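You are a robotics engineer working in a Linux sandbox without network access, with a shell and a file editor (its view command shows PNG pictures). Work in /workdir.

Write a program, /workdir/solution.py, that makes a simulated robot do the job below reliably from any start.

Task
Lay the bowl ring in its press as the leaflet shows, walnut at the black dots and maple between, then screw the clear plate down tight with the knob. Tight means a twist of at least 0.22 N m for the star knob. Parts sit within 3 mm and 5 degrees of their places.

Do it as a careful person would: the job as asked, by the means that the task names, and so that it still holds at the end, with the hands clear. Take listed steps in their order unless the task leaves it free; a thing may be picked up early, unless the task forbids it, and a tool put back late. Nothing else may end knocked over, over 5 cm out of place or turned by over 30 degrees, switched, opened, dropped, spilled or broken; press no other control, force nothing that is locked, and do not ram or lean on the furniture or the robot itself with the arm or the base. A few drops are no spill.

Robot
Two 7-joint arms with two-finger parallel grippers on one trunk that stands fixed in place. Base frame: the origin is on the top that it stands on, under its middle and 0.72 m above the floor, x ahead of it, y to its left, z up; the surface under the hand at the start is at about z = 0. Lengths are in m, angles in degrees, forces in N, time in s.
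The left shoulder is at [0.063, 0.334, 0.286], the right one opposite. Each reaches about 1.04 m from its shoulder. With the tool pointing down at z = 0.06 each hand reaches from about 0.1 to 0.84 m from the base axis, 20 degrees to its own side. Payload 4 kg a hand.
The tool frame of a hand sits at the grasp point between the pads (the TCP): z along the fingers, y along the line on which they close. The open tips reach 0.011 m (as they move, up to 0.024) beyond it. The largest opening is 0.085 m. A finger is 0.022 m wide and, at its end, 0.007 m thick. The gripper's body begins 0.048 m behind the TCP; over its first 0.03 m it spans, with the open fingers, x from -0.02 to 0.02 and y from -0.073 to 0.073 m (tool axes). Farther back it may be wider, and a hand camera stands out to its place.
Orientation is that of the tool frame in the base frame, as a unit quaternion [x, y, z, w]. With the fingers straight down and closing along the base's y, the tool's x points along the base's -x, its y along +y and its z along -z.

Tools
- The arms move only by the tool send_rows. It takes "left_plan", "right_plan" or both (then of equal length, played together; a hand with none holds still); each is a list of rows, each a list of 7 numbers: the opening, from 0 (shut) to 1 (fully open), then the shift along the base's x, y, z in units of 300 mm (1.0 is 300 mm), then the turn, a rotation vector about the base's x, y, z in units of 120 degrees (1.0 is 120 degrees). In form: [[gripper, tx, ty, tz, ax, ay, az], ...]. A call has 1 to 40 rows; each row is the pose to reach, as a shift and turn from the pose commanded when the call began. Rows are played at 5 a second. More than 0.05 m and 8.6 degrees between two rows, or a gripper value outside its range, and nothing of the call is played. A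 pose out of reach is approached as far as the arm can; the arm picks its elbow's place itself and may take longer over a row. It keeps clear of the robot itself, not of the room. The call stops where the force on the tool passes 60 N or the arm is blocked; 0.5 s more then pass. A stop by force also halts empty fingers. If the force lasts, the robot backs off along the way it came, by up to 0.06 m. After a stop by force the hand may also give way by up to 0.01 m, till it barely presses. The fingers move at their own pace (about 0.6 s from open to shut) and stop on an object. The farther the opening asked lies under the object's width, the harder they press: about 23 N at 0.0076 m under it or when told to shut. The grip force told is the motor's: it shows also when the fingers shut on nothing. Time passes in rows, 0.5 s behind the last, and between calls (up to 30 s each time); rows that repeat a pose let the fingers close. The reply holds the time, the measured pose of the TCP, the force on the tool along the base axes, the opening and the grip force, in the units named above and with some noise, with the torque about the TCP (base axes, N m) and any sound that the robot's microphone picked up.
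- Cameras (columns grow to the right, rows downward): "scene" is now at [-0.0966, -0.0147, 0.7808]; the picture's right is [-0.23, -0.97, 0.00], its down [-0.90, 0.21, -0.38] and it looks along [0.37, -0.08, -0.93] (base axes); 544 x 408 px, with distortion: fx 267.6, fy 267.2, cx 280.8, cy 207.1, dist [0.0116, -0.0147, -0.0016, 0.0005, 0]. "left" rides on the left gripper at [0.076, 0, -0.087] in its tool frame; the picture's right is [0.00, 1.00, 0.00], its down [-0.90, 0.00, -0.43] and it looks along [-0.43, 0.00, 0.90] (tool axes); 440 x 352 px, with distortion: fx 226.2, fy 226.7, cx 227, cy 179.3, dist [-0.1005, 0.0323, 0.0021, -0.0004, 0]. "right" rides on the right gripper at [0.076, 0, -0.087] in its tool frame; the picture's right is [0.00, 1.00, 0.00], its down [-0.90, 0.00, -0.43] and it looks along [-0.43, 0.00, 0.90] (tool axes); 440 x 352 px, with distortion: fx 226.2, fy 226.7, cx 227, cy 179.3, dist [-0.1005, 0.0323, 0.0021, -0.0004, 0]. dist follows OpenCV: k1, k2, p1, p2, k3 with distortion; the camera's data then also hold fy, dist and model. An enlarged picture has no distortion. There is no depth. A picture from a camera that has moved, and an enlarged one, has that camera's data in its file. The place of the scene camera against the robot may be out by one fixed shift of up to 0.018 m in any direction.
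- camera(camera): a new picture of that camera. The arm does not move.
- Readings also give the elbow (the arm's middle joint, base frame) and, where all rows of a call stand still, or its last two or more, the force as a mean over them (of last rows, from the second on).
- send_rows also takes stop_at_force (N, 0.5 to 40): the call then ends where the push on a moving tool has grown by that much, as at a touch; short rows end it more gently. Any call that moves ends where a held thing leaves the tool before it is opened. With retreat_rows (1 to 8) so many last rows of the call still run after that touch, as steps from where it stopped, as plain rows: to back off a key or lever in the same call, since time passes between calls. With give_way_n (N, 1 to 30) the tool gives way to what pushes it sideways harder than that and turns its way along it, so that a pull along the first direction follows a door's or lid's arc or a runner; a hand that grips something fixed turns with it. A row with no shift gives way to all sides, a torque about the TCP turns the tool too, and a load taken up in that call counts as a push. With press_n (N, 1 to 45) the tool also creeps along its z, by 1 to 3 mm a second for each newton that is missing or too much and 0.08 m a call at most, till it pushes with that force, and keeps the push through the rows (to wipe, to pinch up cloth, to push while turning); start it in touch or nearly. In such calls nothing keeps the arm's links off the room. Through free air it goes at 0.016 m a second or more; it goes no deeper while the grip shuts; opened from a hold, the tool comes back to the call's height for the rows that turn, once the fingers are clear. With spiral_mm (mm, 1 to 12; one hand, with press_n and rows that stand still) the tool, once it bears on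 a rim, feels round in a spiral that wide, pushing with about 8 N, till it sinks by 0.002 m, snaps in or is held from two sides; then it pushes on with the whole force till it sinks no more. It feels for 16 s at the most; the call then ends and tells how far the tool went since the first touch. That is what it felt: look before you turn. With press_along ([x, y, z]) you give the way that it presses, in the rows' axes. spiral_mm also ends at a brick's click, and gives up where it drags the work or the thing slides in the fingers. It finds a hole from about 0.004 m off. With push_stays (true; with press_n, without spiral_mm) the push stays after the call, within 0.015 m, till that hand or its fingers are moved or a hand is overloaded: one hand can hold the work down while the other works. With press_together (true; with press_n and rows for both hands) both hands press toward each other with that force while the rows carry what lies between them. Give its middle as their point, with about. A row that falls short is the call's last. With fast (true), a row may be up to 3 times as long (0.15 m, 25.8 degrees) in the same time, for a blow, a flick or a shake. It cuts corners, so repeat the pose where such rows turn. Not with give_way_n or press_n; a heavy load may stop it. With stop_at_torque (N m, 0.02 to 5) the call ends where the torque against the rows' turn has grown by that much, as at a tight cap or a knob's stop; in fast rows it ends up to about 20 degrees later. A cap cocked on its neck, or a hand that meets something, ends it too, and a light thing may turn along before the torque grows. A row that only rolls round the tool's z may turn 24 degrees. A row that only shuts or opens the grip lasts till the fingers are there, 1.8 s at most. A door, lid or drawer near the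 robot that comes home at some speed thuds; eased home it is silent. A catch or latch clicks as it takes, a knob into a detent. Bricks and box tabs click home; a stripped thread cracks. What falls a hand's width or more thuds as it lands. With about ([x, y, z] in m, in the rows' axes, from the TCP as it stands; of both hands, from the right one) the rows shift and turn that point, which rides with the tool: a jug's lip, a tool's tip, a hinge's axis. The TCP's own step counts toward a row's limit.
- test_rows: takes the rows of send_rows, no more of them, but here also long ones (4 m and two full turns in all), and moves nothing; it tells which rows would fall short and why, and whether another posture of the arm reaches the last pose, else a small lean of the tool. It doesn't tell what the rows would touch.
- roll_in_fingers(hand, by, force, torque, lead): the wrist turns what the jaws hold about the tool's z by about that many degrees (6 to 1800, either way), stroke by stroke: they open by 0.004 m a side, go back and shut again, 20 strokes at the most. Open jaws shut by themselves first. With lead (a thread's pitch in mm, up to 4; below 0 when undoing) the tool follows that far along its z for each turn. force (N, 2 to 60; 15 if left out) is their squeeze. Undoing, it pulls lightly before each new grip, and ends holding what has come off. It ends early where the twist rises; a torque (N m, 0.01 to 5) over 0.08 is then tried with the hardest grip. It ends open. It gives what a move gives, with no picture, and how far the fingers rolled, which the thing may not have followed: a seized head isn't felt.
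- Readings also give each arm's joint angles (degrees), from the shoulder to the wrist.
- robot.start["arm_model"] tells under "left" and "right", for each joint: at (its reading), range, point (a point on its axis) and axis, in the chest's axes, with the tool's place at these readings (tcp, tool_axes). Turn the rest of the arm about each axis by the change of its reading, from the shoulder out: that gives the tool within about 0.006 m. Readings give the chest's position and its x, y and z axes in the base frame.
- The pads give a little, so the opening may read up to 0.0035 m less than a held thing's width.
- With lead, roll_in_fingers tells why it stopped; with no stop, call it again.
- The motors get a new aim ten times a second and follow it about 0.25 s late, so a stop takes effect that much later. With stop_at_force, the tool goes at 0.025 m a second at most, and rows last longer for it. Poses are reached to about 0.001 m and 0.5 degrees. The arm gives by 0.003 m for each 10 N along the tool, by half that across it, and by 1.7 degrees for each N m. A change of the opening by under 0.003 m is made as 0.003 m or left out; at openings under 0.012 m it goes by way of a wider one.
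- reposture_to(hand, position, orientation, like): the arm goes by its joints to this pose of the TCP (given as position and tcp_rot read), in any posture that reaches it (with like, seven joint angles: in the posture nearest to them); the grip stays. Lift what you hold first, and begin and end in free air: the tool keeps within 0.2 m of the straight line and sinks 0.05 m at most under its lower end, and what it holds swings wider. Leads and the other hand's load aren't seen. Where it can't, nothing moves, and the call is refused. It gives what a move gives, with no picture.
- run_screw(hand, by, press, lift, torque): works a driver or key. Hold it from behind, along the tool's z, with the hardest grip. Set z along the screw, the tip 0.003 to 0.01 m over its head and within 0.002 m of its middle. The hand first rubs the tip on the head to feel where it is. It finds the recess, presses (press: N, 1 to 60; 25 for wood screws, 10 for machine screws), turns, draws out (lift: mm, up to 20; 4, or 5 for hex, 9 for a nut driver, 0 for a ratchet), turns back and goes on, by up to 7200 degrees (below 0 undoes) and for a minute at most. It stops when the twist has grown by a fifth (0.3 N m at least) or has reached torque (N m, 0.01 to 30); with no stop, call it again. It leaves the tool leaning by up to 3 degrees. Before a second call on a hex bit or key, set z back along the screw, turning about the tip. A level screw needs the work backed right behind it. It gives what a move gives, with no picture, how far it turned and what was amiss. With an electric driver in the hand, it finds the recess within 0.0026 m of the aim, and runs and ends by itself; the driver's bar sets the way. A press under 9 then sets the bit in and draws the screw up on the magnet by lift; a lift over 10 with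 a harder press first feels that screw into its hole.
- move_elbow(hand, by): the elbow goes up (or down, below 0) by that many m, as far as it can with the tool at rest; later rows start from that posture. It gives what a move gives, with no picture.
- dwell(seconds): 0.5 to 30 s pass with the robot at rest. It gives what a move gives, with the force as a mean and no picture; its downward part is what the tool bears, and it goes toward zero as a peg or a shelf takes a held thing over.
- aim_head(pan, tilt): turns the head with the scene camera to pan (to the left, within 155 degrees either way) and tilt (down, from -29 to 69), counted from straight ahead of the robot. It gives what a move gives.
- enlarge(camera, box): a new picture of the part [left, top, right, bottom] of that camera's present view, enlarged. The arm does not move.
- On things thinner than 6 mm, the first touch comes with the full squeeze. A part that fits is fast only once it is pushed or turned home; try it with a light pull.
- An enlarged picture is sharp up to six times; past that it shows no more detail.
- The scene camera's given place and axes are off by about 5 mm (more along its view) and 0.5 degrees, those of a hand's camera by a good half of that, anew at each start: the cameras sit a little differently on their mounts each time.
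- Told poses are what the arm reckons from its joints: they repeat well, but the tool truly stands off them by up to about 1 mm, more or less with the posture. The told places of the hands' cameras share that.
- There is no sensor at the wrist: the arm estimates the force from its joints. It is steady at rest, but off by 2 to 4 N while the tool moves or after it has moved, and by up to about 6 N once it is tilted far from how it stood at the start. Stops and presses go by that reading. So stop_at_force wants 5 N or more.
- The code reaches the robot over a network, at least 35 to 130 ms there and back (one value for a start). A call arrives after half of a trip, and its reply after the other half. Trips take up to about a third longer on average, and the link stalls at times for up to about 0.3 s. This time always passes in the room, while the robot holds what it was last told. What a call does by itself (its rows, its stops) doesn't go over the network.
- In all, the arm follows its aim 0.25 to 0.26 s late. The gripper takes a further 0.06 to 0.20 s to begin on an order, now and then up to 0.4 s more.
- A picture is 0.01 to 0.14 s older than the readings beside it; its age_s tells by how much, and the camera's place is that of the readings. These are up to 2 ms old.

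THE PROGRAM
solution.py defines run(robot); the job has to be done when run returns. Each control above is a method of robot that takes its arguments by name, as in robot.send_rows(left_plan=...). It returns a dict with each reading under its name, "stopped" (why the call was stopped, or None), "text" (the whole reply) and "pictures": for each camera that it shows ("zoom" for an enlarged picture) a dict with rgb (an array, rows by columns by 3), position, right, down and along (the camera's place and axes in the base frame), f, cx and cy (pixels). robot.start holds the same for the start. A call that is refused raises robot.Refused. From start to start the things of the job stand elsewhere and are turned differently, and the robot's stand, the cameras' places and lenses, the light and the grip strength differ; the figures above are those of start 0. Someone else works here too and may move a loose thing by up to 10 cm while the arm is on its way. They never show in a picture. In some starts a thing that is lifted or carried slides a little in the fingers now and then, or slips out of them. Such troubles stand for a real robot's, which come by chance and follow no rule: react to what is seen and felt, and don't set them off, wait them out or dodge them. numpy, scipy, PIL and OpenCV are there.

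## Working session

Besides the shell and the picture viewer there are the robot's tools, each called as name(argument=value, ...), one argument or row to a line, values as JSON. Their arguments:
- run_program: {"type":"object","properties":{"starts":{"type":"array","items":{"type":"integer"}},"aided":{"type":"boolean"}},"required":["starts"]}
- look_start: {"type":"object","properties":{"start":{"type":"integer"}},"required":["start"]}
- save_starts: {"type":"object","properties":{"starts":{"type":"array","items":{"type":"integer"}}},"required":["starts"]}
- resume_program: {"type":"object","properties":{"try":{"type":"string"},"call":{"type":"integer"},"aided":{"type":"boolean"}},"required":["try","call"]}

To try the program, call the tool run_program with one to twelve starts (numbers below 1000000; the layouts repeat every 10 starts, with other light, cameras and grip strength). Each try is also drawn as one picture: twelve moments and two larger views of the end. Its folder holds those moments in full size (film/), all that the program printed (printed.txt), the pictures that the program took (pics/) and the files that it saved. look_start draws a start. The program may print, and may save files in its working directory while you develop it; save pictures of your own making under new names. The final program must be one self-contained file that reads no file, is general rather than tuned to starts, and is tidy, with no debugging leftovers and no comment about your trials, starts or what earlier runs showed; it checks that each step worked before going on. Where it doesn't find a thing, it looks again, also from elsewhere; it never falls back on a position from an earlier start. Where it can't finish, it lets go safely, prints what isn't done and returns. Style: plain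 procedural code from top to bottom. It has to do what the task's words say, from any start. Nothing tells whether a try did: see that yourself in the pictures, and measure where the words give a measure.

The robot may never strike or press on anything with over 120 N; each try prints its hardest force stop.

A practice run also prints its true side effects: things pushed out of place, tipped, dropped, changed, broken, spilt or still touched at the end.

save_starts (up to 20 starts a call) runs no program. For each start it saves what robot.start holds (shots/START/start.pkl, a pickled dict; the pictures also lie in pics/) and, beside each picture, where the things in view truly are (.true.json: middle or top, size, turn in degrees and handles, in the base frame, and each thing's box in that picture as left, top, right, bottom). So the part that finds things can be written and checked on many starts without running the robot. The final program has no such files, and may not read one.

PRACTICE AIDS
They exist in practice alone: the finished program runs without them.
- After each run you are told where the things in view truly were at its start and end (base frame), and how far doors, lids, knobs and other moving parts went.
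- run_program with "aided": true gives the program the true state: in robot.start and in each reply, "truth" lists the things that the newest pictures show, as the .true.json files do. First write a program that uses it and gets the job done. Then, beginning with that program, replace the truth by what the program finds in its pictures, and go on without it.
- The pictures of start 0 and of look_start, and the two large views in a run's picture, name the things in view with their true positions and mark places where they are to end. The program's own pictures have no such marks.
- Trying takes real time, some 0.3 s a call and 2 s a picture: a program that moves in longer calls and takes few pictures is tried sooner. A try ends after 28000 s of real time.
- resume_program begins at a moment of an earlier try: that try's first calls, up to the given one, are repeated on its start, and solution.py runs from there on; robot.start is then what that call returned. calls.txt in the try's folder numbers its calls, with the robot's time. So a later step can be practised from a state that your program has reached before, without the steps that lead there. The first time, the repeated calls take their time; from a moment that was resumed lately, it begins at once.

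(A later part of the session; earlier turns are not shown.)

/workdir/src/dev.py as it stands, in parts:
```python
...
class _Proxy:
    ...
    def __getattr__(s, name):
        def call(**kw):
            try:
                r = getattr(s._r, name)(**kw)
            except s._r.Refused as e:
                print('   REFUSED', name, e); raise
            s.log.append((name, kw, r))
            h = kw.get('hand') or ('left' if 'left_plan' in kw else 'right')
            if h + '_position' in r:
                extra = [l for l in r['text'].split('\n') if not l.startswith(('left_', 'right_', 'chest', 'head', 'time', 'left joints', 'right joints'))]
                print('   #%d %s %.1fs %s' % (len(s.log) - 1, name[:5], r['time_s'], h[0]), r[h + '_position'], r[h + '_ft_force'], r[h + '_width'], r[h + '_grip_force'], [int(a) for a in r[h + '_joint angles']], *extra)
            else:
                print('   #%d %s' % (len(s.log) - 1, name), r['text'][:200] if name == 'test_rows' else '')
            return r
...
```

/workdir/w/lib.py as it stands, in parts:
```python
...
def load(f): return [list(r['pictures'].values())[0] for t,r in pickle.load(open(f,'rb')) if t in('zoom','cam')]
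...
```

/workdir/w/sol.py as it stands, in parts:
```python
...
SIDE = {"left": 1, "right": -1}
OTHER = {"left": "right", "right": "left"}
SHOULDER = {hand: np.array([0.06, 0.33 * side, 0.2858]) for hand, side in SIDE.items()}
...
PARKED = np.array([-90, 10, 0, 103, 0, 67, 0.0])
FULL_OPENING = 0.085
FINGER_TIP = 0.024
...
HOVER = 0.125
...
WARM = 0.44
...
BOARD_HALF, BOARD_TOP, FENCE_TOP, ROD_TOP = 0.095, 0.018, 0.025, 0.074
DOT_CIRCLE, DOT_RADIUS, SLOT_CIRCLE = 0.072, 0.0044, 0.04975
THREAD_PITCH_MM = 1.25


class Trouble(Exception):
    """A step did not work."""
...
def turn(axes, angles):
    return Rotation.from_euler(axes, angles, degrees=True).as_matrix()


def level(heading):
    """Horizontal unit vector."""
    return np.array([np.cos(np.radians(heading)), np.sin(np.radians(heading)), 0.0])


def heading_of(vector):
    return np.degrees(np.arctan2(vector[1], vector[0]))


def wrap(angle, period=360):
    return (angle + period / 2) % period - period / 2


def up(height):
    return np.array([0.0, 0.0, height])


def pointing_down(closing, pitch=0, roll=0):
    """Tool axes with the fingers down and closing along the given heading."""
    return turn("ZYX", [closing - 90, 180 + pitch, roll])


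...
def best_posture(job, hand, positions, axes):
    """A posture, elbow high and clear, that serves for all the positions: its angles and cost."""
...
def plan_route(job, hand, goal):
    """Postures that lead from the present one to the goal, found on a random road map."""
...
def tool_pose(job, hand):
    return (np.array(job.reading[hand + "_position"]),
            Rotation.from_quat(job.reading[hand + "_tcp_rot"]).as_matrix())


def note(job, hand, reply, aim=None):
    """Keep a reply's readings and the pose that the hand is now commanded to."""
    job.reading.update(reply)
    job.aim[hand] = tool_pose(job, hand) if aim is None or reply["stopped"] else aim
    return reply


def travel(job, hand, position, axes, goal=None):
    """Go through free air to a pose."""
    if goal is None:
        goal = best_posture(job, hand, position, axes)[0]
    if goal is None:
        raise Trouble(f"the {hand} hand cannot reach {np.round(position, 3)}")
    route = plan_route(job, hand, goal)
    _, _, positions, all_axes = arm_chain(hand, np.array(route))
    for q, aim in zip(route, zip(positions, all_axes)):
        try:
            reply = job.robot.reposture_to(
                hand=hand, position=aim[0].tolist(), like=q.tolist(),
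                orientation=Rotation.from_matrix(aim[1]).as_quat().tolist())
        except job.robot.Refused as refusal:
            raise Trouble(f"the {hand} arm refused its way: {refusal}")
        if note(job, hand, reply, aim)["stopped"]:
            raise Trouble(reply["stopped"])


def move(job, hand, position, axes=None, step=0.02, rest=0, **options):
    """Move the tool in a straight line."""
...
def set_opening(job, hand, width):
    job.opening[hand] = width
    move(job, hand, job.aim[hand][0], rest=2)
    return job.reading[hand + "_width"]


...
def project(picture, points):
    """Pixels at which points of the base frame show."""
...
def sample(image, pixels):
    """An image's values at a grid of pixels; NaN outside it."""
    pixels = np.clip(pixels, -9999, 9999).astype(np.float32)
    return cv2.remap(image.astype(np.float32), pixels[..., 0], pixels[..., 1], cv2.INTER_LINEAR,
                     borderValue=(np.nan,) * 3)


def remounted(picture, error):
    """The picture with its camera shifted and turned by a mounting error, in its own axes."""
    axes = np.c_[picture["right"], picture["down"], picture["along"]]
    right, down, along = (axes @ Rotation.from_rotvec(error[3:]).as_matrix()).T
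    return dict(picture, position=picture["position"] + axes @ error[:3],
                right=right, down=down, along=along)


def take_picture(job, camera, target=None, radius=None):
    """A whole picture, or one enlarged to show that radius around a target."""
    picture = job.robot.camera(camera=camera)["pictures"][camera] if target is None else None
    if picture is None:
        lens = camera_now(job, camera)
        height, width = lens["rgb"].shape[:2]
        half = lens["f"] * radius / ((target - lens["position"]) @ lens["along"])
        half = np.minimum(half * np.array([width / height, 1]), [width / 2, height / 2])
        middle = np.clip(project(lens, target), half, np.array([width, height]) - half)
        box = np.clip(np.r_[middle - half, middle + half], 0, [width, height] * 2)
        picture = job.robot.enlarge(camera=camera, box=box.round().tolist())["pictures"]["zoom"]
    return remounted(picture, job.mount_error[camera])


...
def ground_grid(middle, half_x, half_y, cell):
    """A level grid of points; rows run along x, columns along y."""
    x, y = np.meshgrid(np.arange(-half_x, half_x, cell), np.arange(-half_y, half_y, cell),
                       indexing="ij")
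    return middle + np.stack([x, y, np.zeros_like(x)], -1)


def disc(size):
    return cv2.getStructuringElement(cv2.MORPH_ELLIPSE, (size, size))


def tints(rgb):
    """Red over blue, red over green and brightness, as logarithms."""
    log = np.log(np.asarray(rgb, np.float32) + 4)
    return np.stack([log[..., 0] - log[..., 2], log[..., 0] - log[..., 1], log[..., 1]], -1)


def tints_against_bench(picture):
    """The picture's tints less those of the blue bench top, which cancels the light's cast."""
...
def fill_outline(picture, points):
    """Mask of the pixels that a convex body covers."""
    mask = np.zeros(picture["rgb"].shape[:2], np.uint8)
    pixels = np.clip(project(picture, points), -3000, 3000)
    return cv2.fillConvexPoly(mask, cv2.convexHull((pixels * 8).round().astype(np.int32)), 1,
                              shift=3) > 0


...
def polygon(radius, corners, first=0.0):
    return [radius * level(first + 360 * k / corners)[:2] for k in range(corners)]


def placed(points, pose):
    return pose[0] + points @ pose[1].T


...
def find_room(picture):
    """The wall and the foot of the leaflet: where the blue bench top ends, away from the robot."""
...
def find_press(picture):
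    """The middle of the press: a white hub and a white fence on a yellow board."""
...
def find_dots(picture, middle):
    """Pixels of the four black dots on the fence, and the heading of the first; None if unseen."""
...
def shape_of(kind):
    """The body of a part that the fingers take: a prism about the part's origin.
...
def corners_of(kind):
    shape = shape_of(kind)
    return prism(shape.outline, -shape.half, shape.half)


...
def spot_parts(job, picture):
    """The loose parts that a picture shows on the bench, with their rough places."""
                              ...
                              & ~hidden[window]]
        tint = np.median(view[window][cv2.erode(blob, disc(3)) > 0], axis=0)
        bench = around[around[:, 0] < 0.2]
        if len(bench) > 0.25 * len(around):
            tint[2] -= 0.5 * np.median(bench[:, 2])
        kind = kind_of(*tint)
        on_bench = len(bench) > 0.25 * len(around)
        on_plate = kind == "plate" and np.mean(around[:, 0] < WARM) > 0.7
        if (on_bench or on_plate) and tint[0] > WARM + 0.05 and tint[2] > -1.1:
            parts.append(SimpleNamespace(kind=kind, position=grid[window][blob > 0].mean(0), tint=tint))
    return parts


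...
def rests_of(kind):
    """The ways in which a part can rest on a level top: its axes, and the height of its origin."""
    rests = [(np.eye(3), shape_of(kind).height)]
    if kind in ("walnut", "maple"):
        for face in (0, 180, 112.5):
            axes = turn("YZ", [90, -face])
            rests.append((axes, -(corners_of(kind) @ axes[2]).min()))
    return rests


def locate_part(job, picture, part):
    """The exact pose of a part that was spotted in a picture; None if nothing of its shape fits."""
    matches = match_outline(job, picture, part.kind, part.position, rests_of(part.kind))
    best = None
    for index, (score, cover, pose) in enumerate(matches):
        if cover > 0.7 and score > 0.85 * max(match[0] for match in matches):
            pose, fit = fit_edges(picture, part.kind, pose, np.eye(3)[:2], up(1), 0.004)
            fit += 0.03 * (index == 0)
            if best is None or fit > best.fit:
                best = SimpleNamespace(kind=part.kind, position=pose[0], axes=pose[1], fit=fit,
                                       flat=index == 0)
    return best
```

View /workdir/w/a.png

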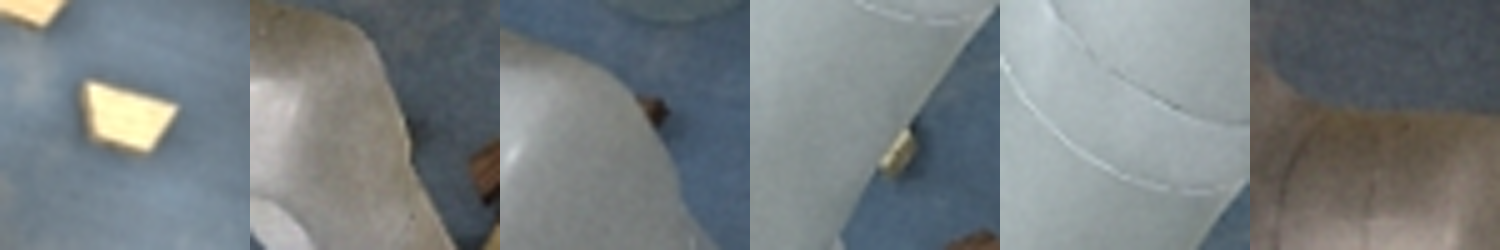

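```bash
cd /workdir; python3 - <<'E'
def sub(f,a,b):
    s=open(f).read(); assert s.count(a)==1,(f,a,s.count(a)); open(f,'w').write(s.replace(a,b))
sub('src/e_parts.py',"if (on_bench or on_plate) and tint[0] > WARM + 0.05 and tint[2] > -1.1:","if (on_bench or on_plate) and tint[2] > -1.1:")
sub('src/e_parts.py',".mean(0), tint=tint))",".mean(0)))")
sub('src/d_see.py','''    log = np.log(np.asarray(rgb, np.float32) + 4)
    return np.stack([log[..., 0] - log[..., 2], log[..., 0] - log[..., 1], log[..., 1]], -1)
''','''    red, green, blue = np.moveaxis(np.log(rgb.astype(np.float32) + 4), 2, 0)
    overexposed = rgb[..., 0] > 247
    red = np.where(overexposed, np.maximum(red, green + 0.8 * (green - blue)), red)
    return np.stack([red - blue, red - green, green], -1)
''')
sub('src/d_see.py','''    picture = job.robot.camera(camera=camera)["pictures"][camera] if target is None else None
    if picture is None:
        lens''','''    if target is None:
        picture = job.robot.camera(camera=camera)["pictures"][camera]
    else:
        lens''')
sub('src/c_move.py','''def travel(job, hand, position, axes, goal=None):
    """Go through free air to a pose."""
    if goal is None:
        goal = best_posture(job, hand, position, axes)[0]
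    if goal is None:
        raise Trouble(f"the {hand} hand cannot reach {np.round(position, 3)}")
    route''','''def travel(job, hand, goal):
    """Go through free air to a posture."""
    if goal is None:
        raise Trouble(f"the {hand} arm cannot reach there")
    route''')
s=open('src/c_move.py').read()
s=s.rstrip('\n')+'''


def park(job, hand):
    """Swing an arm out to its side, away from the work."""
    if np.abs(job.reading[hand + "_joint angles"] - PARKED).max() > 10:
        travel(job, hand, PARKED)


def posture_over(job, hand, point, height, pitches=(0, 20, 40)):
    """A near and easy posture with the tool aimed at a point from that far above, or None."""
    best = (None, np.inf)
    for pitch, closing in product(pitches, range(0, 360, 30)):
        if pitch / 8 < best[1]:
            axes = pointing_down(closing, pitch)
            q, cost = best_posture(job, hand, point - height * axes[:, 2], axes)
            if q is not None:
                cost += pitch / 8 + np.abs(q - job.reading[hand + "_joint angles"]).max() / 200
                best = min(best, (q, cost), key=lambda option: option[1])
    return best[0]


'''
open('src/c_move.py','w').write(s)
E
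cat > src/f_survey.py <<'E'
# ---------------------------------------------------------------- getting to know the bench

def begin(robot):
    """The state that the steps share."""
    job = SimpleNamespace(robot=robot, reading=dict(robot.start), aim={}, opening={},
                          lens=dict(robot.start["pictures"]), load=np.zeros((0, 4)),
                          random=np.random.default_rng(0), press_heading=0.0)
    job.mount_error = {camera: np.zeros(6) for camera in job.lens}
    for hand in SIDE:
        job.aim[hand] = position, axes = tool_pose(job, hand)
        job.opening[hand] = FULL_OPENING
        lens = job.lens[hand]
        job.lens[hand] = dict(lens, position=(lens["position"] - position) @ axes,
                              **{key: lens[key] @ axes for key in ("right", "down", "along")})
    return job


def survey(job):
    """Find the wall, the leaflet and the press, and choose the hand that works at the press."""
    for pan, tilt in ((None, None), (0, 62), (25, 62), (-25, 62), (0, 50)):
        if pan is not None:
            job.robot.aim_head(pan=pan, tilt=tilt)
            job.lens["scene"] = take_picture(job, "scene")
        job.wall, job.leaflet = find_room(job.lens["scene"])
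        job.press = find_press(job.lens["scene"])
        if job.wall and job.leaflet and job.press is not None:
            job.main = "right" if job.press[1] > 0 else "left"
            return
    raise Trouble("the press and its leaflet are not in sight")


def dot_places(x, y, heading):
    return np.array([[x, y, FENCE_TOP] + DOT_CIRCLE * level(heading + 90 * k) for k in range(4)])


def calibrate(job):
    """View the dots from several sides to learn the press's pose and how the main camera sits."""
    hand, views = job.main, []
    park(job, OTHER[hand])
    postures = []
    for closing in range(0, 360, 30):
        axes = pointing_down(closing)
        q = best_posture(job, hand, job.press + up(0.17) - 0.01 * axes[:, 0], axes)[0]
        if q is not None:
            postures.append(q)
    postures.sort(key=lambda q: -q[6] * np.sign(job.reading[hand + "_joint angles"][6]))
    for first in (1, 0, 2):
        for q in postures[first::3]:
            travel(job, hand, q)
            picture = take_picture(job, hand, job.press + up(FENCE_TOP), 0.105)
            dots = find_dots(picture, job.press)
            if dots is not None:
                views.append((picture, dots))
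        if len(views) >= 3:
            break
    else:
        raise Trouble("the dots of the press are not in sight")

    def misfit(unknown):
        places = dot_places(*unknown[:3])
        errors = [unknown[3:6] / 0.006, unknown[6:] / 0.01]
        for picture, dots in views:
            nearest = np.linalg.norm(dots[:, None] - places, axis=2).argmin(1)
            errors.append(project(remounted(picture, unknown[3:]), places[nearest])
                          - project(picture, dots))
        return np.concatenate(errors, axis=None)

    dots = views[0][1]
    guess = [*dots.mean(0)[:2], wrap(heading_of(dots[0] - dots[2]), 90), *np.zeros(6)]
    found = least_squares(misfit, guess, x_scale="jac", loss="soft_l1").x
    print("calibrated", len(views), found.round(4), np.abs(misfit(found)).max().round(2))
    shift = np.array([*found[:2], 0]) - job.press
    job.press, job.press_heading = job.press + shift, found[2]
    job.mount_error[hand] = found[3:]
    job.mount_error["scene"][:3] = [shift @ job.lens["scene"][key]
                                    for key in ("right", "down", "along")]
    job.wall.middle, job.leaflet.middle = job.wall.middle + shift, job.leaflet.middle + shift


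def look_at(job, camera, kind, near, within):
    """The part of a kind that a close picture shows near a place, or None."""
    picture = take_picture(job, camera, near, within + 0.06)
    spots = [spot for spot in spot_parts(job, picture)
             if np.linalg.norm((spot.position - near)[:2]) < within]
    print("   look", camera, kind, [(s.kind, s.position[:2].round(3)) for s in spots])
    for spot in sorted(spots, key=lambda spot: np.linalg.norm(spot.position - near)):
        part = locate_part(job, picture, spot) if spot.kind == kind else None
        if part:
            print("   located", part.position.round(4), round(heading_of(part.axes[:, 0]) - 90, 1), part.flat, round(part.fit, 2))
        if part and part.fit > 0.42:
            return part
    return None


def viewpoints(job):
    """Bring one camera after another to bear on the bench, and name it each time."""
    yield "scene"
    for hand in SIDE:
        park(job, hand)
    yield "scene"
    side = -SIDE[job.main]
    for height in (0.24, 0.16):
        for x, y in ((0.2, 0.52), (0.2, 0.3), (-0.05, 0.5), (0.42, 0.45), (0.0, 0.13), (0.35, 0.1),
                     (0.2, -0.1), (0.0, -0.13), (0.4, -0.25), (0.2, -0.45)):
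            for hand in (OTHER[job.main], job.main):
                q = posture_over(job, hand, np.array([x, y * side, 0]), height)
                if q is not None:
                    park(job, OTHER[hand])
                    set_opening(job, hand, FULL_OPENING)
                    travel(job, hand, q)
                    yield hand
                    break


def find_part(job, kind):
    """Search the bench for a loose part of a kind."""
    for camera in viewpoints(job):
        spots = [spot for spot in spot_parts(job, take_picture(job, camera)) if spot.kind == kind]
        for spot in sorted(spots, key=lambda spot: np.linalg.norm(spot.position - job.press)):
            part = look_at(job, camera, kind, spot.position, 0.03)
            if part:
                return part
    raise Trouble(f"no loose {kind} is in sight")


E
cat > src/g_fetch.py <<'E'
# ---------------------------------------------------------------- fetching a part

def grips_of(part):
    """Headings along which the jaws can close, the widths met, and whether the grip is a final one."""
    shape, heading = shape_of(part.kind), heading_of(part.axes[:, 0])
    if not part.flat:
        return [(heading_of(part.axes[:, 2]) + a, 2 * shape.half, False) for a in (0, 180)]
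    ends = (90, 270) if part.kind in WOODS else ()
    return ([(heading + a, shape.width, True) for a in shape.grips]
            + [(heading + a, 0.05, False) for a in ends])


def grasp_pose(part, closing, pitch):
    axes = pointing_down(closing, pitch)
    lift = up(0.011 * level(pitch)[1])
    return part.position + lift - (FINGER_TIP - shape_of(part.kind).depth) * axes[:, 2], axes


def crowding(part, closing, width):
    """The share of the open fingers' footprints that other things take up."""
    offsets = part.clutter - part.position
    across = np.abs(offsets @ level(closing)) - width / 2
    hits = (np.abs(offsets @ level(closing + 90)) < 0.012) & (across > 0.003) & (across < 0.017)
    return hits.sum() * CLUTTER_CELL ** 2 / (0.024 * 0.014)


def plan_grasp(job, part, outward=None):
    """The cheapest grasp of a part. A direct one lets the main hand take it to its place."""
    best = SimpleNamespace(cost=np.inf)
    for pitch, hand, (closing, width, final) in product(
            (0, 13, 26, 39), (job.main, OTHER[job.main]), grips_of(part)):
        direct = final and pitch == 0 and hand == job.main
        cost = (pitch / 10 + 4 * (not direct) + 2 * (not final) + (hand != job.main)
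                + 8 * np.sqrt(crowding(part, closing, width)) + 0.5 * job.random.random())
        if cost >= best.cost:
            continue
        position, axes = grasp_pose(part, closing, pitch)
        q, strain = best_posture(job, hand, [position - 0.09 * axes[:, 2], position], axes)
        if q is None:
            continue
        grip = closing - heading_of(part.axes[:, 0])
        if direct and outward is not None:
            over_slot = job.press + SLOT_CIRCLE * level(outward) + up(HOVER)
            if best_posture(job, hand, over_slot, pointing_down(outward + grip))[0] is None:
                direct, cost = False, cost + 4
        if cost + strain < best.cost:
            best = SimpleNamespace(cost=cost + strain, hand=hand, posture=q, closing=closing,
                                   pitch=pitch, width=width, direct=direct, grip=grip, part=part)
    if np.isinf(best.cost):
        raise Trouble(f"the {part.kind} lies out of reach")
    return best


def holds(job, grasp):
    return -0.0045 < job.reading[grasp.hand + "_width"] - grasp.width < 0.004


def load_of(part, tool):
    """Balls that cover a held part, in the tool frame."""
    balls = [[0, 0, 0, min(shape_of(part.kind).radius, 0.03)]]
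    if part.kind == "plate":
        balls = [[0, 0, 0, 0.019]] + [[x, y, -0.014, 0.02] for x, y in polygon(0.055, 8)]
    balls = np.array(balls)
    return np.c_[(part.position + balls[:, :3] - tool[0]) @ tool[1], balls[:, 3]]


def take(job, grasp):
    """Go over a part, look again, and lift it. False if it has moved or did not come along."""
    hand, part = grasp.hand, grasp.part
    park(job, OTHER[hand])
    set_opening(job, hand, grasp.width + 0.018)
    travel(job, hand, grasp.posture)
    seen = look_at(job, hand, part.kind, part.position, 0.03)
    if seen is None or seen.flat != part.flat:
        return False
    grips = [grip for grip in grips_of(seen) if grip[1] == grasp.width]
    closing = min(grips, key=lambda grip: abs(wrap(grip[0] - grasp.closing)))[0]
    if abs(wrap(closing - grasp.closing)) > 35:
        return False
    grasp.part, grasp.grip = seen, closing - heading_of(seen.axes[:, 0])
    position, axes = grasp_pose(seen, closing, grasp.pitch)
    move(job, hand, position - 0.026 * axes[:, 2], axes)
    move(job, hand, position, stop_at_force=8)
    shortfall = (position - job.aim[hand][0]) @ axes[:, 2]
    if shortfall > 0.002:
        grasp.direct = False
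        move(job, hand, job.aim[hand][0] - 0.001 * axes[:, 2])
    set_opening(job, hand, grasp.width - 0.009)
    grasp.tool = job.aim[hand]
    if not holds(job, grasp):
        set_opening(job, hand, grasp.width + 0.012)
        move(job, hand, position - 0.09 * axes[:, 2])
        return False
    job.load = load_of(seen, grasp.tool)
    move(job, hand, grasp.tool[0] * [1, 1, 0] + up(HOVER))
    return True


def let_go(job, grasp, gap=0.012):
    """Open the fingers a little and draw them back along their length."""
    hand = grasp.hand
    set_opening(job, hand, grasp.width + gap)
    job.load = np.zeros((0, 4))
    position, axes = job.aim[hand]
    move(job, hand, position + max(0, HOVER - position[2]) * axes[:, 2] / axes[2, 2])


def free_places(job, part):
    """Bare places on the bench that suit the main hand, the nearest to a part first."""
    picture, cell = take_picture(job, "scene"), 0.005
    grid = ground_grid(np.array([0.25, 0, 0]), 0.3, 0.6, cell)
    view = sample(tints_against_bench(picture), project(picture, grid))
    bare = (view[..., 0] < 0.17) & (view[..., 2] > -0.9)
    bare &= (np.abs(grid - job.press).max(2) > BOARD_HALF) & (grid[..., 0] > 0.05)
    for spot in spot_parts(job, picture):
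        bare &= np.linalg.norm(grid - spot.position, axis=2) > shape_of(spot.kind).radius
    bare = cv2.morphologyEx(np.uint8(bare), cv2.MORPH_CLOSE, disc(3))
    room = cv2.distanceTransform(np.pad(bare, 1), cv2.DIST_L2, 5)[1:-1, 1:-1] * cell
    reach = np.linalg.norm((grid - SHOULDER[job.main])[..., :2], axis=2)
    good = (room > shape_of(part.kind).radius + 0.025) & (reach > 0.3) & (reach < 0.69)
    places = grid[::4, ::4][good[::4, ::4]]
    return places[np.argsort(np.linalg.norm(places - part.position, axis=1))]


def set_aside(job, grasp):
    """Put the held part down flat where the main hand can take it well."""
    hand, part = grasp.hand, grasp.part
    tool_position, tool_axes = grasp.tool
    tips = [0] if part.flat else [55, -55]
    for place, heading, tip in product(free_places(job, part)[:40], range(0, 360, 40), tips):
        change = turn("Z", heading) @ Rotation.from_rotvec(
            tip * np.cross(up(1), tool_axes[:, 1]), degrees=True).as_matrix()
        rest = part.position[2] if part.flat else -(corners_of(part.kind) @ (change @ part.axes)[2]).min()
        position = place + up(rest) + change @ (tool_position - part.position)
        axes = change @ tool_axes
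        q, strain = best_posture(job, hand, [position * [1, 1, 0] + up(HOVER), position], axes)
        if strain < 1.1 and axes[2, 0] > -0.1:
            break
    else:
        raise Trouble(f"there is no room to put the {part.kind} down")
    print("   set aside at", place.round(3), heading, tip)
    travel(job, hand, q)
    if holds(job, grasp):
        move(job, hand, position + up(0.016))
        move(job, hand, position - up(0.004), stop_at_force=6)
        move(job, hand, job.aim[hand][0] + up(0.001))
    let_go(job, grasp)


def fetch(job, kind, outward=None):
    """Get a part of a kind into the main hand, held upright."""
    for _ in range(8):
        grasp = plan_grasp(job, find_part(job, kind), outward)
        print("grasp", kind, grasp.hand, grasp.pitch, round(grasp.closing), grasp.width, grasp.direct, round(grasp.cost, 1))
        if not take(job, grasp):
            continue
        if not holds(job, grasp):
            let_go(job, grasp)
        elif grasp.direct:
            return grasp
        else:
            set_aside(job, grasp)
    raise Trouble(f"the {kind} could not be picked up")


E
cat > src/x2.py <<'E'
def inhand(job, grasp):
    p, a = job.aim[grasp.hand]
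    return take_picture(job, grasp.hand, p + 0.023 * a[:, 2], 0.045)

def lay_segment(job, kind, outward):
    for _ in range(4):
        grasp = fetch(job, kind, outward)
        hand, slot = grasp.hand, job.press + SLOT_CIRCLE * level(outward)
        inhand(job, grasp)
        travel(job, hand, best_posture(job, hand, slot + up(HOVER), pointing_down(outward + grasp.grip))[0])
        move(job, hand, slot + up(0.08), pointing_down(outward + grasp.grip))
        inhand(job, grasp)
        if not holds(job, grasp):
            print("LOST"); let_go(job, grasp); continue
        move(job, hand, slot + up(0.048), stop_at_force=10)
        print("seat", job.aim[hand][0][2], job.reading[hand + "_ft_force"])
        if job.aim[hand][0][2] > 0.0545:
            move(job, hand, slot + up(HOVER)); set_aside(job, grasp); continue
        let_go(job, grasp, 0.006)
        take_picture(job, hand, job.press + up(0.03), 0.09)
        return

def run(robot):
    job = begin(robot)
    survey(job)
    calibrate(job)
    for k in range(4): lay_segment(job, "walnut", job.press_heading + 90 * k)
    for k in range(4): lay_segment(job, "maple", job.press_heading + 90 * k + 45)
    hand = job.main
    grasp = fetch(job, "plate"); inhand(job, grasp)
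    travel(job, hand, posture_over(job, hand, job.press, HOVER, [0])); inhand(job, grasp)
    move(job, hand, job.press + up(HOVER))
    move(job, hand, job.press + up(0.074), stop_at_force=10); inhand(job, grasp)
    print("plate", job.aim[hand][0])
    if job.aim[hand][0][2] > 0.1:
        p = job.aim[hand][0]
        move(job, hand, p, rest=3, press_n=10, spiral_mm=4)
        move(job, hand, job.aim[hand][0] * [1, 1, 0] + up(0.074), stop_at_force=10)
    let_go(job, grasp); take_picture(job, hand, job.press + up(0.03), 0.09)
    grasp = fetch(job, "knob"); inhand(job, grasp)
    travel(job, hand, posture_over(job, hand, job.press, HOVER, [0])); inhand(job, grasp)
    move(job, hand, job.press + up(HOVER))
    move(job, hand, job.press + up(0.095), stop_at_force=6); inhand(job, grasp)
    for k in range(2):
        r = robot.roll_in_fingers(hand=hand, by=1800, force=15, torque=0.3, lead=1.25)
        note(job, hand, r); inhand(job, grasp)
        if 'twist' in r['text']: break
    let_go(job, grasp, 0.02); take_picture(job, hand, job.press + up(0.03), 0.09)
    park(job, hand); take_picture(job, "scene", job.press, 0.12)
E
python3 - <<'E'
def sub(f,a,b):
    s=open(f).read(); assert s.count(a)==1,(f,a,s.count(a)); open(f,'w').write(s.replace(a,b))
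sub('src/a_head.py','THREAD_PITCH_MM = 1.25\n','THREAD_PITCH_MM = 1.25\nWOODS = ("walnut", "maple")\nCLUTTER_CELL = 0.002\n')
sub('src/e_parts.py','''                                       flat=index == 0)
    return best
''','''                                       flat=index == 0)
    if best:
        grid = ground_grid(best.position * [1, 1, 0] + up(BOARD_TOP), 0.05, 0.05, CLUTTER_CELL)
        pixels = project(picture, grid)
        own = fill_outline(picture, placed(1.15 * corners_of(part.kind), (best.position, best.axes)))
        view = sample(tints_against_bench(picture), pixels)
        best.clutter = grid[(view[..., 0] > WARM) & (view[..., 2] > -1.1) & (sample(own, pixels) < 0.5)]
    return best
''')
sub('src/e_parts.py','if kind in ("walnut", "maple"):','if kind in WOODS:')
sub('src/dev.py',"'left joints', 'right joints'))]","'left joints', 'right joints'))]\n                if name == 'roll_in_fingers': extra.append(str(r[h + '_wrist_torque']))")
E
cat > w/build.sh <<'E'
#!/bin/bash
cd /workdir; cat src/[a-g]_*.py > w/sol.py; cat w/sol.py $1 src/dev.py > solution.py; python3 -m py_compile solution.py
E
chmod +x w/build.sh; w/build.sh src/x2.py
cat > w/t9.py <<'E'
import sys,pickle,json,time; sys.path.insert(0,'w')
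from sol import *
np.set_printoptions(precision=2,suppress=True,linewidth=200)
K={'walnut segment':'walnut','maple segment':'maple','press plate':'plate','star knob':'knob'}
for k in range(10):
    s=pickle.load(open(f'shots/{k}/start.pkl','rb'))
    job=begin(SimpleNamespace(start=s)); survey(job); t0=time.time()
    o=OTHER[job.main]
    r=plan_route(job,o,PARKED); job.reading[o+'_joint angles']=PARKED
    print(k,job.main,len(r),[round(best_posture(job,job.main,job.press+up(0.17)-0.01*pointing_down(c)[:,0],pointing_down(c))[1],1) for c in range(0,360,30)],round(time.time()-t0,1))
    tr={tuple(t['centre']):t for kk in (k,k+10) for c in ('scene','left','right') for t in json.load(open(f'shots/{kk}/pics/000_{c}.true.json'))['things'] if t['name'] in K}
    out=[]
    for t in tr.values():
        kind=K[t['name']]; part=SimpleNamespace(kind=kind,position=np.array([*t['centre'][:2],shape_of(kind).height]),axes=turn('Z',t['yaw']+90),flat=True,clutter=np.zeros((0,3)))
        t0=time.time()
        try:
            g=plan_grasp(job,part,0 if kind in WOODS else None); out.append(f"{kind[0]}{g.hand[0].upper()}{g.pitch}{'d' if g.direct else '-'}{g.cost:.1f}")
        except Trouble as e: out.append(f'FAIL {kind} {t["centre"]}')
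    print('    ',out, round(time.time()-t0,1))
E
python3 w/t9.py
```

```text
0 left 1 [0.0, 0.5, 0.0, 0.0, 0.0, 0.0, 0.0, 0.0, 0.0, 0.0, 0.0, 0.0] 0.0
     ['wL0d1.3', 'wL39-8.1', 'mL0d1.7', 'wL0d0.1', 'mL0d0.1', 'wL0d0.2', 'mL0d0.0', 'pR0-5.0'] 0.0
1 right 1 [0.0, 0.0, 0.0, 0.0, 0.0, 1.0, 0.0, 0.0, 0.0, 0.0, 0.0, 0.0] 0.0
     ['wR0d0.1', 'mL0-5.2', 'wR0d0.1', 'mR26-6.6', 'wL0-5.3', 'mR0d0.2', 'wR0d0.0', 'mL0-5.2', 'pL13-6.9', 'kL0-5.1'] 0.0
2 left 1 [0.0, 0.5, 0.0, 0.0, 0.0, 0.0, 0.0, 0.0, 0.0, 0.0, 0.0, 0.0] 0.0
     ['wL0d0.1', 'wL26-9.3', 'mL0d0.1', 'wL0d0.1', 'mR0-5.3', 'wL0d0.2', 'mL0d0.0', 'pR0-5.0', 'kL26-7.0', 'mR0-5.1', 'wL0d0.1'] 0.0
3 right 1 [0.0, np.float64(2.5), np.float64(1.5), 0.0, 0.0, 0.0, np.float64(0.6), np.float64(2.7), np.float64(1.8), 0.0, 0.0, 0.0] 0.0
     ['wR0d0.1', 'mR0d0.1', 'wR0d0.1', 'wR26-7.3', 'mR0d0.1', 'wR0d0.2', 'mR0d3.2', 'pL13-6.3', 'kR0d1.5', 'wR0d0.4', 'mR13-7.9'] 0.0
4 right 1 [0.0, 0.0, 0.0, 0.0, 0.0, 0.5, 0.0, 0.0, 0.0, 0.0, 0.0, 0.0] 0.0
     ['wR0d0.1', 'mR26-12.4', 'wR0d0.1', 'wR0d0.6', 'mR0d0.1', 'wR0d0.2', 'mR13-5.4', 'pL0-5.0', 'kR0d0.1'] 0.0
5 right 1 [0.0, 0.0, 0.0, 0.0, 0.0, 1.0, 0.0, 0.0, 0.0, 0.0, 0.0, 0.0] 0.0
     ['wR0d0.1', 'mR0d0.1', 'wR0d0.3', 'mR0d2.5', 'wR0d0.1', 'mL0-5.2', 'wR0d0.0', 'mR0d0.3', 'pL0-5.0', 'kR0d0.0'] 0.0
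6 right 1 [0.0, 0.0, 0.0, 0.0, 0.0, 0.5, 0.0, 0.0, 0.0, 0.0, 0.0, 0.0] 0.0
     ['wR39-10.4', 'mR0d0.1', 'wR26-7.7', 'mR0d0.1', 'wL0-5.3', 'mL0-5.2', 'wR0d0.0', 'mL0-5.2', 'pL0-5.0', 'kR0d0.0'] 0.0
7 right 1 [0.0, 0.0, 0.0, 0.0, 0.0, 1.0, 0.0, 0.0, 0.0, 0.0, 0.0, 0.0] 0.0
     ['wR0d0.1', 'mR0d0.4', 'wL0-5.1', 'mL0-7.2', 'mR0d0.1', 'wR0d0.2', 'mR0d0.0', 'pL0-5.0', 'kR0d0.1', 'wR13-5.6'] 0.0
8 left 1 [0.0, 0.5, 0.0, 0.0, 0.0, 0.0, 0.0, 0.0, 0.0, 0.0, 0.0, 0.0] 0.0
     ['wL0d0.1', 'wL13-5.5', 'mL0d0.1', 'wL0d0.1', 'mR0-5.3', 'mL0d3.2', 'pR0-5.0', 'kR0-5.0'] 0.0
9 right 1 [0.0, 0.0, 0.0, 0.0, 0.0, 0.5, 0.0, 0.0, 0.0, 0.0, 0.0, 0.0] 0.0
     ['wR26-6.9', 'mL13-9.1', 'wR0d0.1', 'mR13-5.6', 'wR0d1.6', 'mR0d0.2', 'wL0-7.1', 'mR0d0.3', 'pL0-5.0', 'kR0d0.0'] 0.0
```

run_program(
  starts=[7],
  aided=true,
)

```text
start 7: the program crashed; ended at 299 s after 132 calls; force stops 0; side effects: none; picture: runs/011_start7/film.png
truly, at the start (base frame, m): walnut segment middle [0.274, 0.35, 0.011], turned 169.0 degrees; maple segment middle [0.458, 0.178, 0.011], turned 149.0 degrees; walnut segment middle [0.126, -0.122, 0.011], turned -17.0 degrees; maple segment middle [0.466, 0.282, 0.011], turned -75.0 degrees; maple segment middle [0.379, -0.165, 0.011], turned -23.0 degrees; walnut segment middle [0.455, -0.162, 0.011], turned 59.0 degrees; maple segment middle [0.351, 0.294, 0.011], turned -61.0 degrees; press plate middle [0.326, 0.457, 0.014], turned -89.0 degrees; star knob middle [0.212, -0.072, 0.012], turned 29.0 degrees; bowl ring leaflet middle [0.608, 0.053, 0.133], turned -88.0 degrees; long walnut strip middle [0.57, 0.65, 0.011], turned -22.0 degrees
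truly, at the end (base frame, m): walnut segment middle [0.36, 0.149, 0.029], turned -90.0 degrees; walnut segment middle [0.261, 0.151, 0.029], turned 90.0 degrees; maple segment middle [0.466, 0.282, 0.011], turned -75.0 degrees; walnut segment middle [0.193, 0.423, 0.011], turned -61.0 degrees; walnut segment middle [0.311, 0.2, 0.029], turned 0.0 degrees; maple segment middle [0.351, 0.294, 0.011], turned -61.0 degrees; press plate middle [0.326, 0.457, 0.014], turned -89.0 degrees; star knob middle [0.212, -0.072, 0.012], turned 29.0 degrees
ocated [0.1794 0.4385 0.011 ] -75.6 True 0.7
grasp walnut right 13 14 0.028 False 5.5
   #120 repos 276.3s l [0.0597, 0.6928, 0.2675] [-1.8, -0.3, -0.5] 0.0851 0.1 [-87, 10, 3, 103, 0, 67, 0]
   #121 send_ 277.9s r [0.06, -0.6926, 0.2681] [1.8, 1.0, -1.8] 0.0459 0.1 [-88, 9, 2, 103, 0, 66, 0]
   #122 repos 280.0s r [0.197, -0.6448, 0.2775] [1.0, 0.8, -0.6] 0.0459 0.1 [-66, 6, 0, 104, 0, 68, 2]
   #123 repos 283.5s r [0.1627, -0.21, 0.2935] [1.6, 0.1, -1.3] 0.0459 0.1 [-4, -26, -29, 124, -12, 79, 6]
   #124 repos 287.0s r [0.284, 0.1286, 0.2067] [1.4, 1.3, -1.0] 0.0459 0.0 [49, 34, -23, 80, 14, 67, 11]
   #125 repos 290.1s r [0.1854, 0.4137, 0.1232] [-0.6, 0.4, -0.1] 0.0459 0.0 [77, 64, -1, 32, -4, 71, 27]
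   #126 enlarge 
   look right walnut [('walnut', array([0.184, 0.436]))]
   located [0.1824 0.4356 0.011 ] -75.1 True 0.73
   #127 send_ 291.9s r [0.1856, 0.4252, 0.0612] [0.2, 1.0, 0.1] 0.0459 0.1 [77, 70, -1, 32, -4, 66, 28]
   #128 send_ 293.5s r [0.1839, 0.4312, 0.0355] [0.1, 0.7, -0.5] 0.0459 0.1 [77, 72, -1, 30, -4, 65, 28]
   #129 send_ 295.2s r [0.1841, 0.4313, 0.0359] [-0.1, 0.9, -0.1] 0.0281 24.4 [77, 72, -1, 30, -4, 64, 28]
   #130 send_ 296.8s r [0.184, 0.4302, 0.1252] [1.9, 0.3, -0.6] 0.0281 24.7 [77, 69, -1, 22, -4, 76, 27]
   #131 camera 
   set aside at [0.21 0.34 0.  ] 0 0
   #132 repos 298.8s r [0.1979, 0.4024, 0.1264] [2.1, 1.0, -0.4] 0.0188 0.1 [75, 62, -2, 37, -4, 68, 29] stopped (right hand): the held thing left the tool; the commanded pose is now the measured one
real 287
Traceback (most recent call last):
  File "solution.py", line 1053, in run
    _run(p)
    ~~~~^^^
  File "solution.py", line 1004, in run
    for k in range(4): lay_segment(job, "walnut", job.press_heading + 90 * k)
                       ~~~~~~~~~~~^^^^^^^^^^^^^^^^^^^^^^^^^^^^^^^^^^^^^^^^^^^
  File "solution.py", line 984, in lay_segment
    grasp = fetch(job, kind, outward)
  File "solution.py", line 974, in fetch
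    set_aside(job, grasp)
    ~~~~~~~~~^^^^^^^^^^^^
  File "solution.py", line 954, in set_aside
    travel(job, hand, q)
    ~~~~~~^^^^^^^^^^^^^^
  File "solution.py", line 270, in travel
    raise Trouble(reply["stopped"])
<run_path>.Trouble: stopped (right hand): the held thing left the tool; the commanded pose is now the measured one
```

```bash
cd /workdir; cut -c1-230 runs/011_start7/printed.txt | grep -v "enlarge\|camera" | head -150 | awk '!/^   #/ || /stopped/' 
```

```text
calibrated 4 [ 3.109e-01  1.497e-01  1.515e-01  7.000e-04 -3.000e-04 -1.100e-03
 -4.100e-03  0.000e+00 -0.000e+00] 0.7
   look scene walnut [('walnut', array([0.276, 0.351]))]
   located [0.275  0.3537 0.011 ] -192.9 True 0.67
grasp walnut left 13 77 0.028 False 6.8
   look left walnut [('walnut', array([0.273, 0.347]))]
   located [0.2732 0.3483 0.011 ] -191.7 True 0.75
   set aside at [0.27 0.32 0.  ] 0 0
   #25 send_ 63.1s l [0.2746, 0.3186, 0.0361] [-0.4, -0.9, 2.2] 0.0281 30.9 [24, 32, 26, 137, -24, 27, -145] stopped in row 1 (left hand): the force on the tool changed by as much as was asked; the commanded pose now lies on the r
   look scene walnut [('walnut', array([0.272, 0.32 ]))]
   located [0.2709 0.3225 0.011 ] -192.5 True 0.69
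grasp walnut right 0 -103 0.028 True 0.2
   look right walnut [('walnut', array([0.271, 0.319]))]
   located [0.2716 0.3194 0.011 ] -191.6 True 0.72
   #45 send_ 110.2s r [0.3601, 0.1504, 0.0513] [1.3, 1.9, 1.5] 0.0281 30.6 [58, 49, 0, 79, 0, 51, 33] stopped in row 2 (right hand): the force on the tool changed by as much as was asked; the commanded pose now lies on the row's l
seat 0.0513 [1.3, 1.9, 1.5]
   look scene walnut [('walnut', array([ 0.124, -0.126]))]
   located [ 0.1213 -0.1259  0.011 ] -17.6 True 0.65
grasp walnut left 0 72 0.028 False 5.3
   look left walnut [('walnut', array([ 0.128, -0.123]))]
   located [ 0.1248 -0.1233  0.011 ] -17.1 True 0.72
   set aside at [0.13 0.04 0.  ] 200 0
   #66 send_ 160.2s l [0.1299, 0.0398, 0.0368] [-2.0, -0.6, 1.1] 0.0281 25.1 [76, 30, 0, 133, -1, 15, -77] stopped in row 2 (left hand): the force on the tool changed by as much as was asked; the commanded pose now lies on the row
   look scene walnut [('walnut', array([0.118, 0.036]))]
   located [0.1117 0.0395 0.0187] -82.8 False 0.41
   look scene walnut [('walnut', array([0.187, 0.426]))]
   look scene walnut [('walnut', array([ 0.452, -0.166]))]
   located [ 0.454  -0.1684  0.011 ] 58.4 True 0.73
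grasp walnut right 0 148 0.028 True 0.2
   look right walnut [('walnut', array([ 0.455, -0.161]))]
   located [ 0.4551 -0.1627  0.011 ] 59.3 True 0.73
   #90 send_ 211.2s r [0.3109, 0.1997, 0.0539] [0.9, 1.9, -0.6] 0.0281 25.4 [64, 51, -1, 73, 1, 54, 114] stopped in row 2 (right hand): the force on the tool changed by as much as was asked; the commanded pose now lies on the row'
seat 0.0539 [0.9, 1.9, -0.6]
   look scene walnut [('walnut', array([0.127, 0.037]))]
   located [0.1251 0.0376 0.011 ] -177.1 True 0.69
grasp walnut right 0 -87 0.028 True 1.3
   look right walnut [('walnut', array([0.13 , 0.039]))]
   located [0.1302 0.0396 0.011 ] -176.7 True 0.72
   #107 send_ 242.2s r [0.2604, 0.1494, 0.0519] [1.4, 0.1, -1.6] 0.0281 24.5 [67, 45, 0, 89, 0, 45, -156] stopped in row 2 (right hand): the force on the tool changed by as much as was asked; the commanded pose now lies on the row
seat 0.0519 [1.4, 0.1, -1.6]
   look left walnut [('walnut', array([0.18 , 0.437]))]
   located [0.1794 0.4385 0.011 ] -75.6 True 0.7
grasp walnut right 13 14 0.028 False 5.5
   look right walnut [('walnut', array([0.184, 0.436]))]
   located [0.1824 0.4356 0.011 ] -75.1 True 0.73
   set aside at [0.21 0.34 0.  ] 0 0
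   #132 repos 298.8s r [0.1979, 0.4024, 0.1264] [2.1, 1.0, -0.4] 0.0188 0.1 [75, 62, -2, 37, -4, 68, 29] stopped (right hand): the held thing left the tool; the commanded pose is now the measured one
real 287
Traceback (most recent call last):
  File "solution.py", line 1053, in run
    _run(p)
    ~~~~^^^
  File "solution.py", line 1004, in run
    for k in range(4): lay_segment(job, "walnut", job.press_heading + 90 * k)
                       ~~~~~~~~~~~^^^^^^^^^^^^^^^^^^^^^^^^^^^^^^^^^^^^^^^^^^^
  File "solution.py", line 984, in lay_segment
    grasp = fetch(job, kind, outward)
  File "solution.py", line 974, in fetch
```

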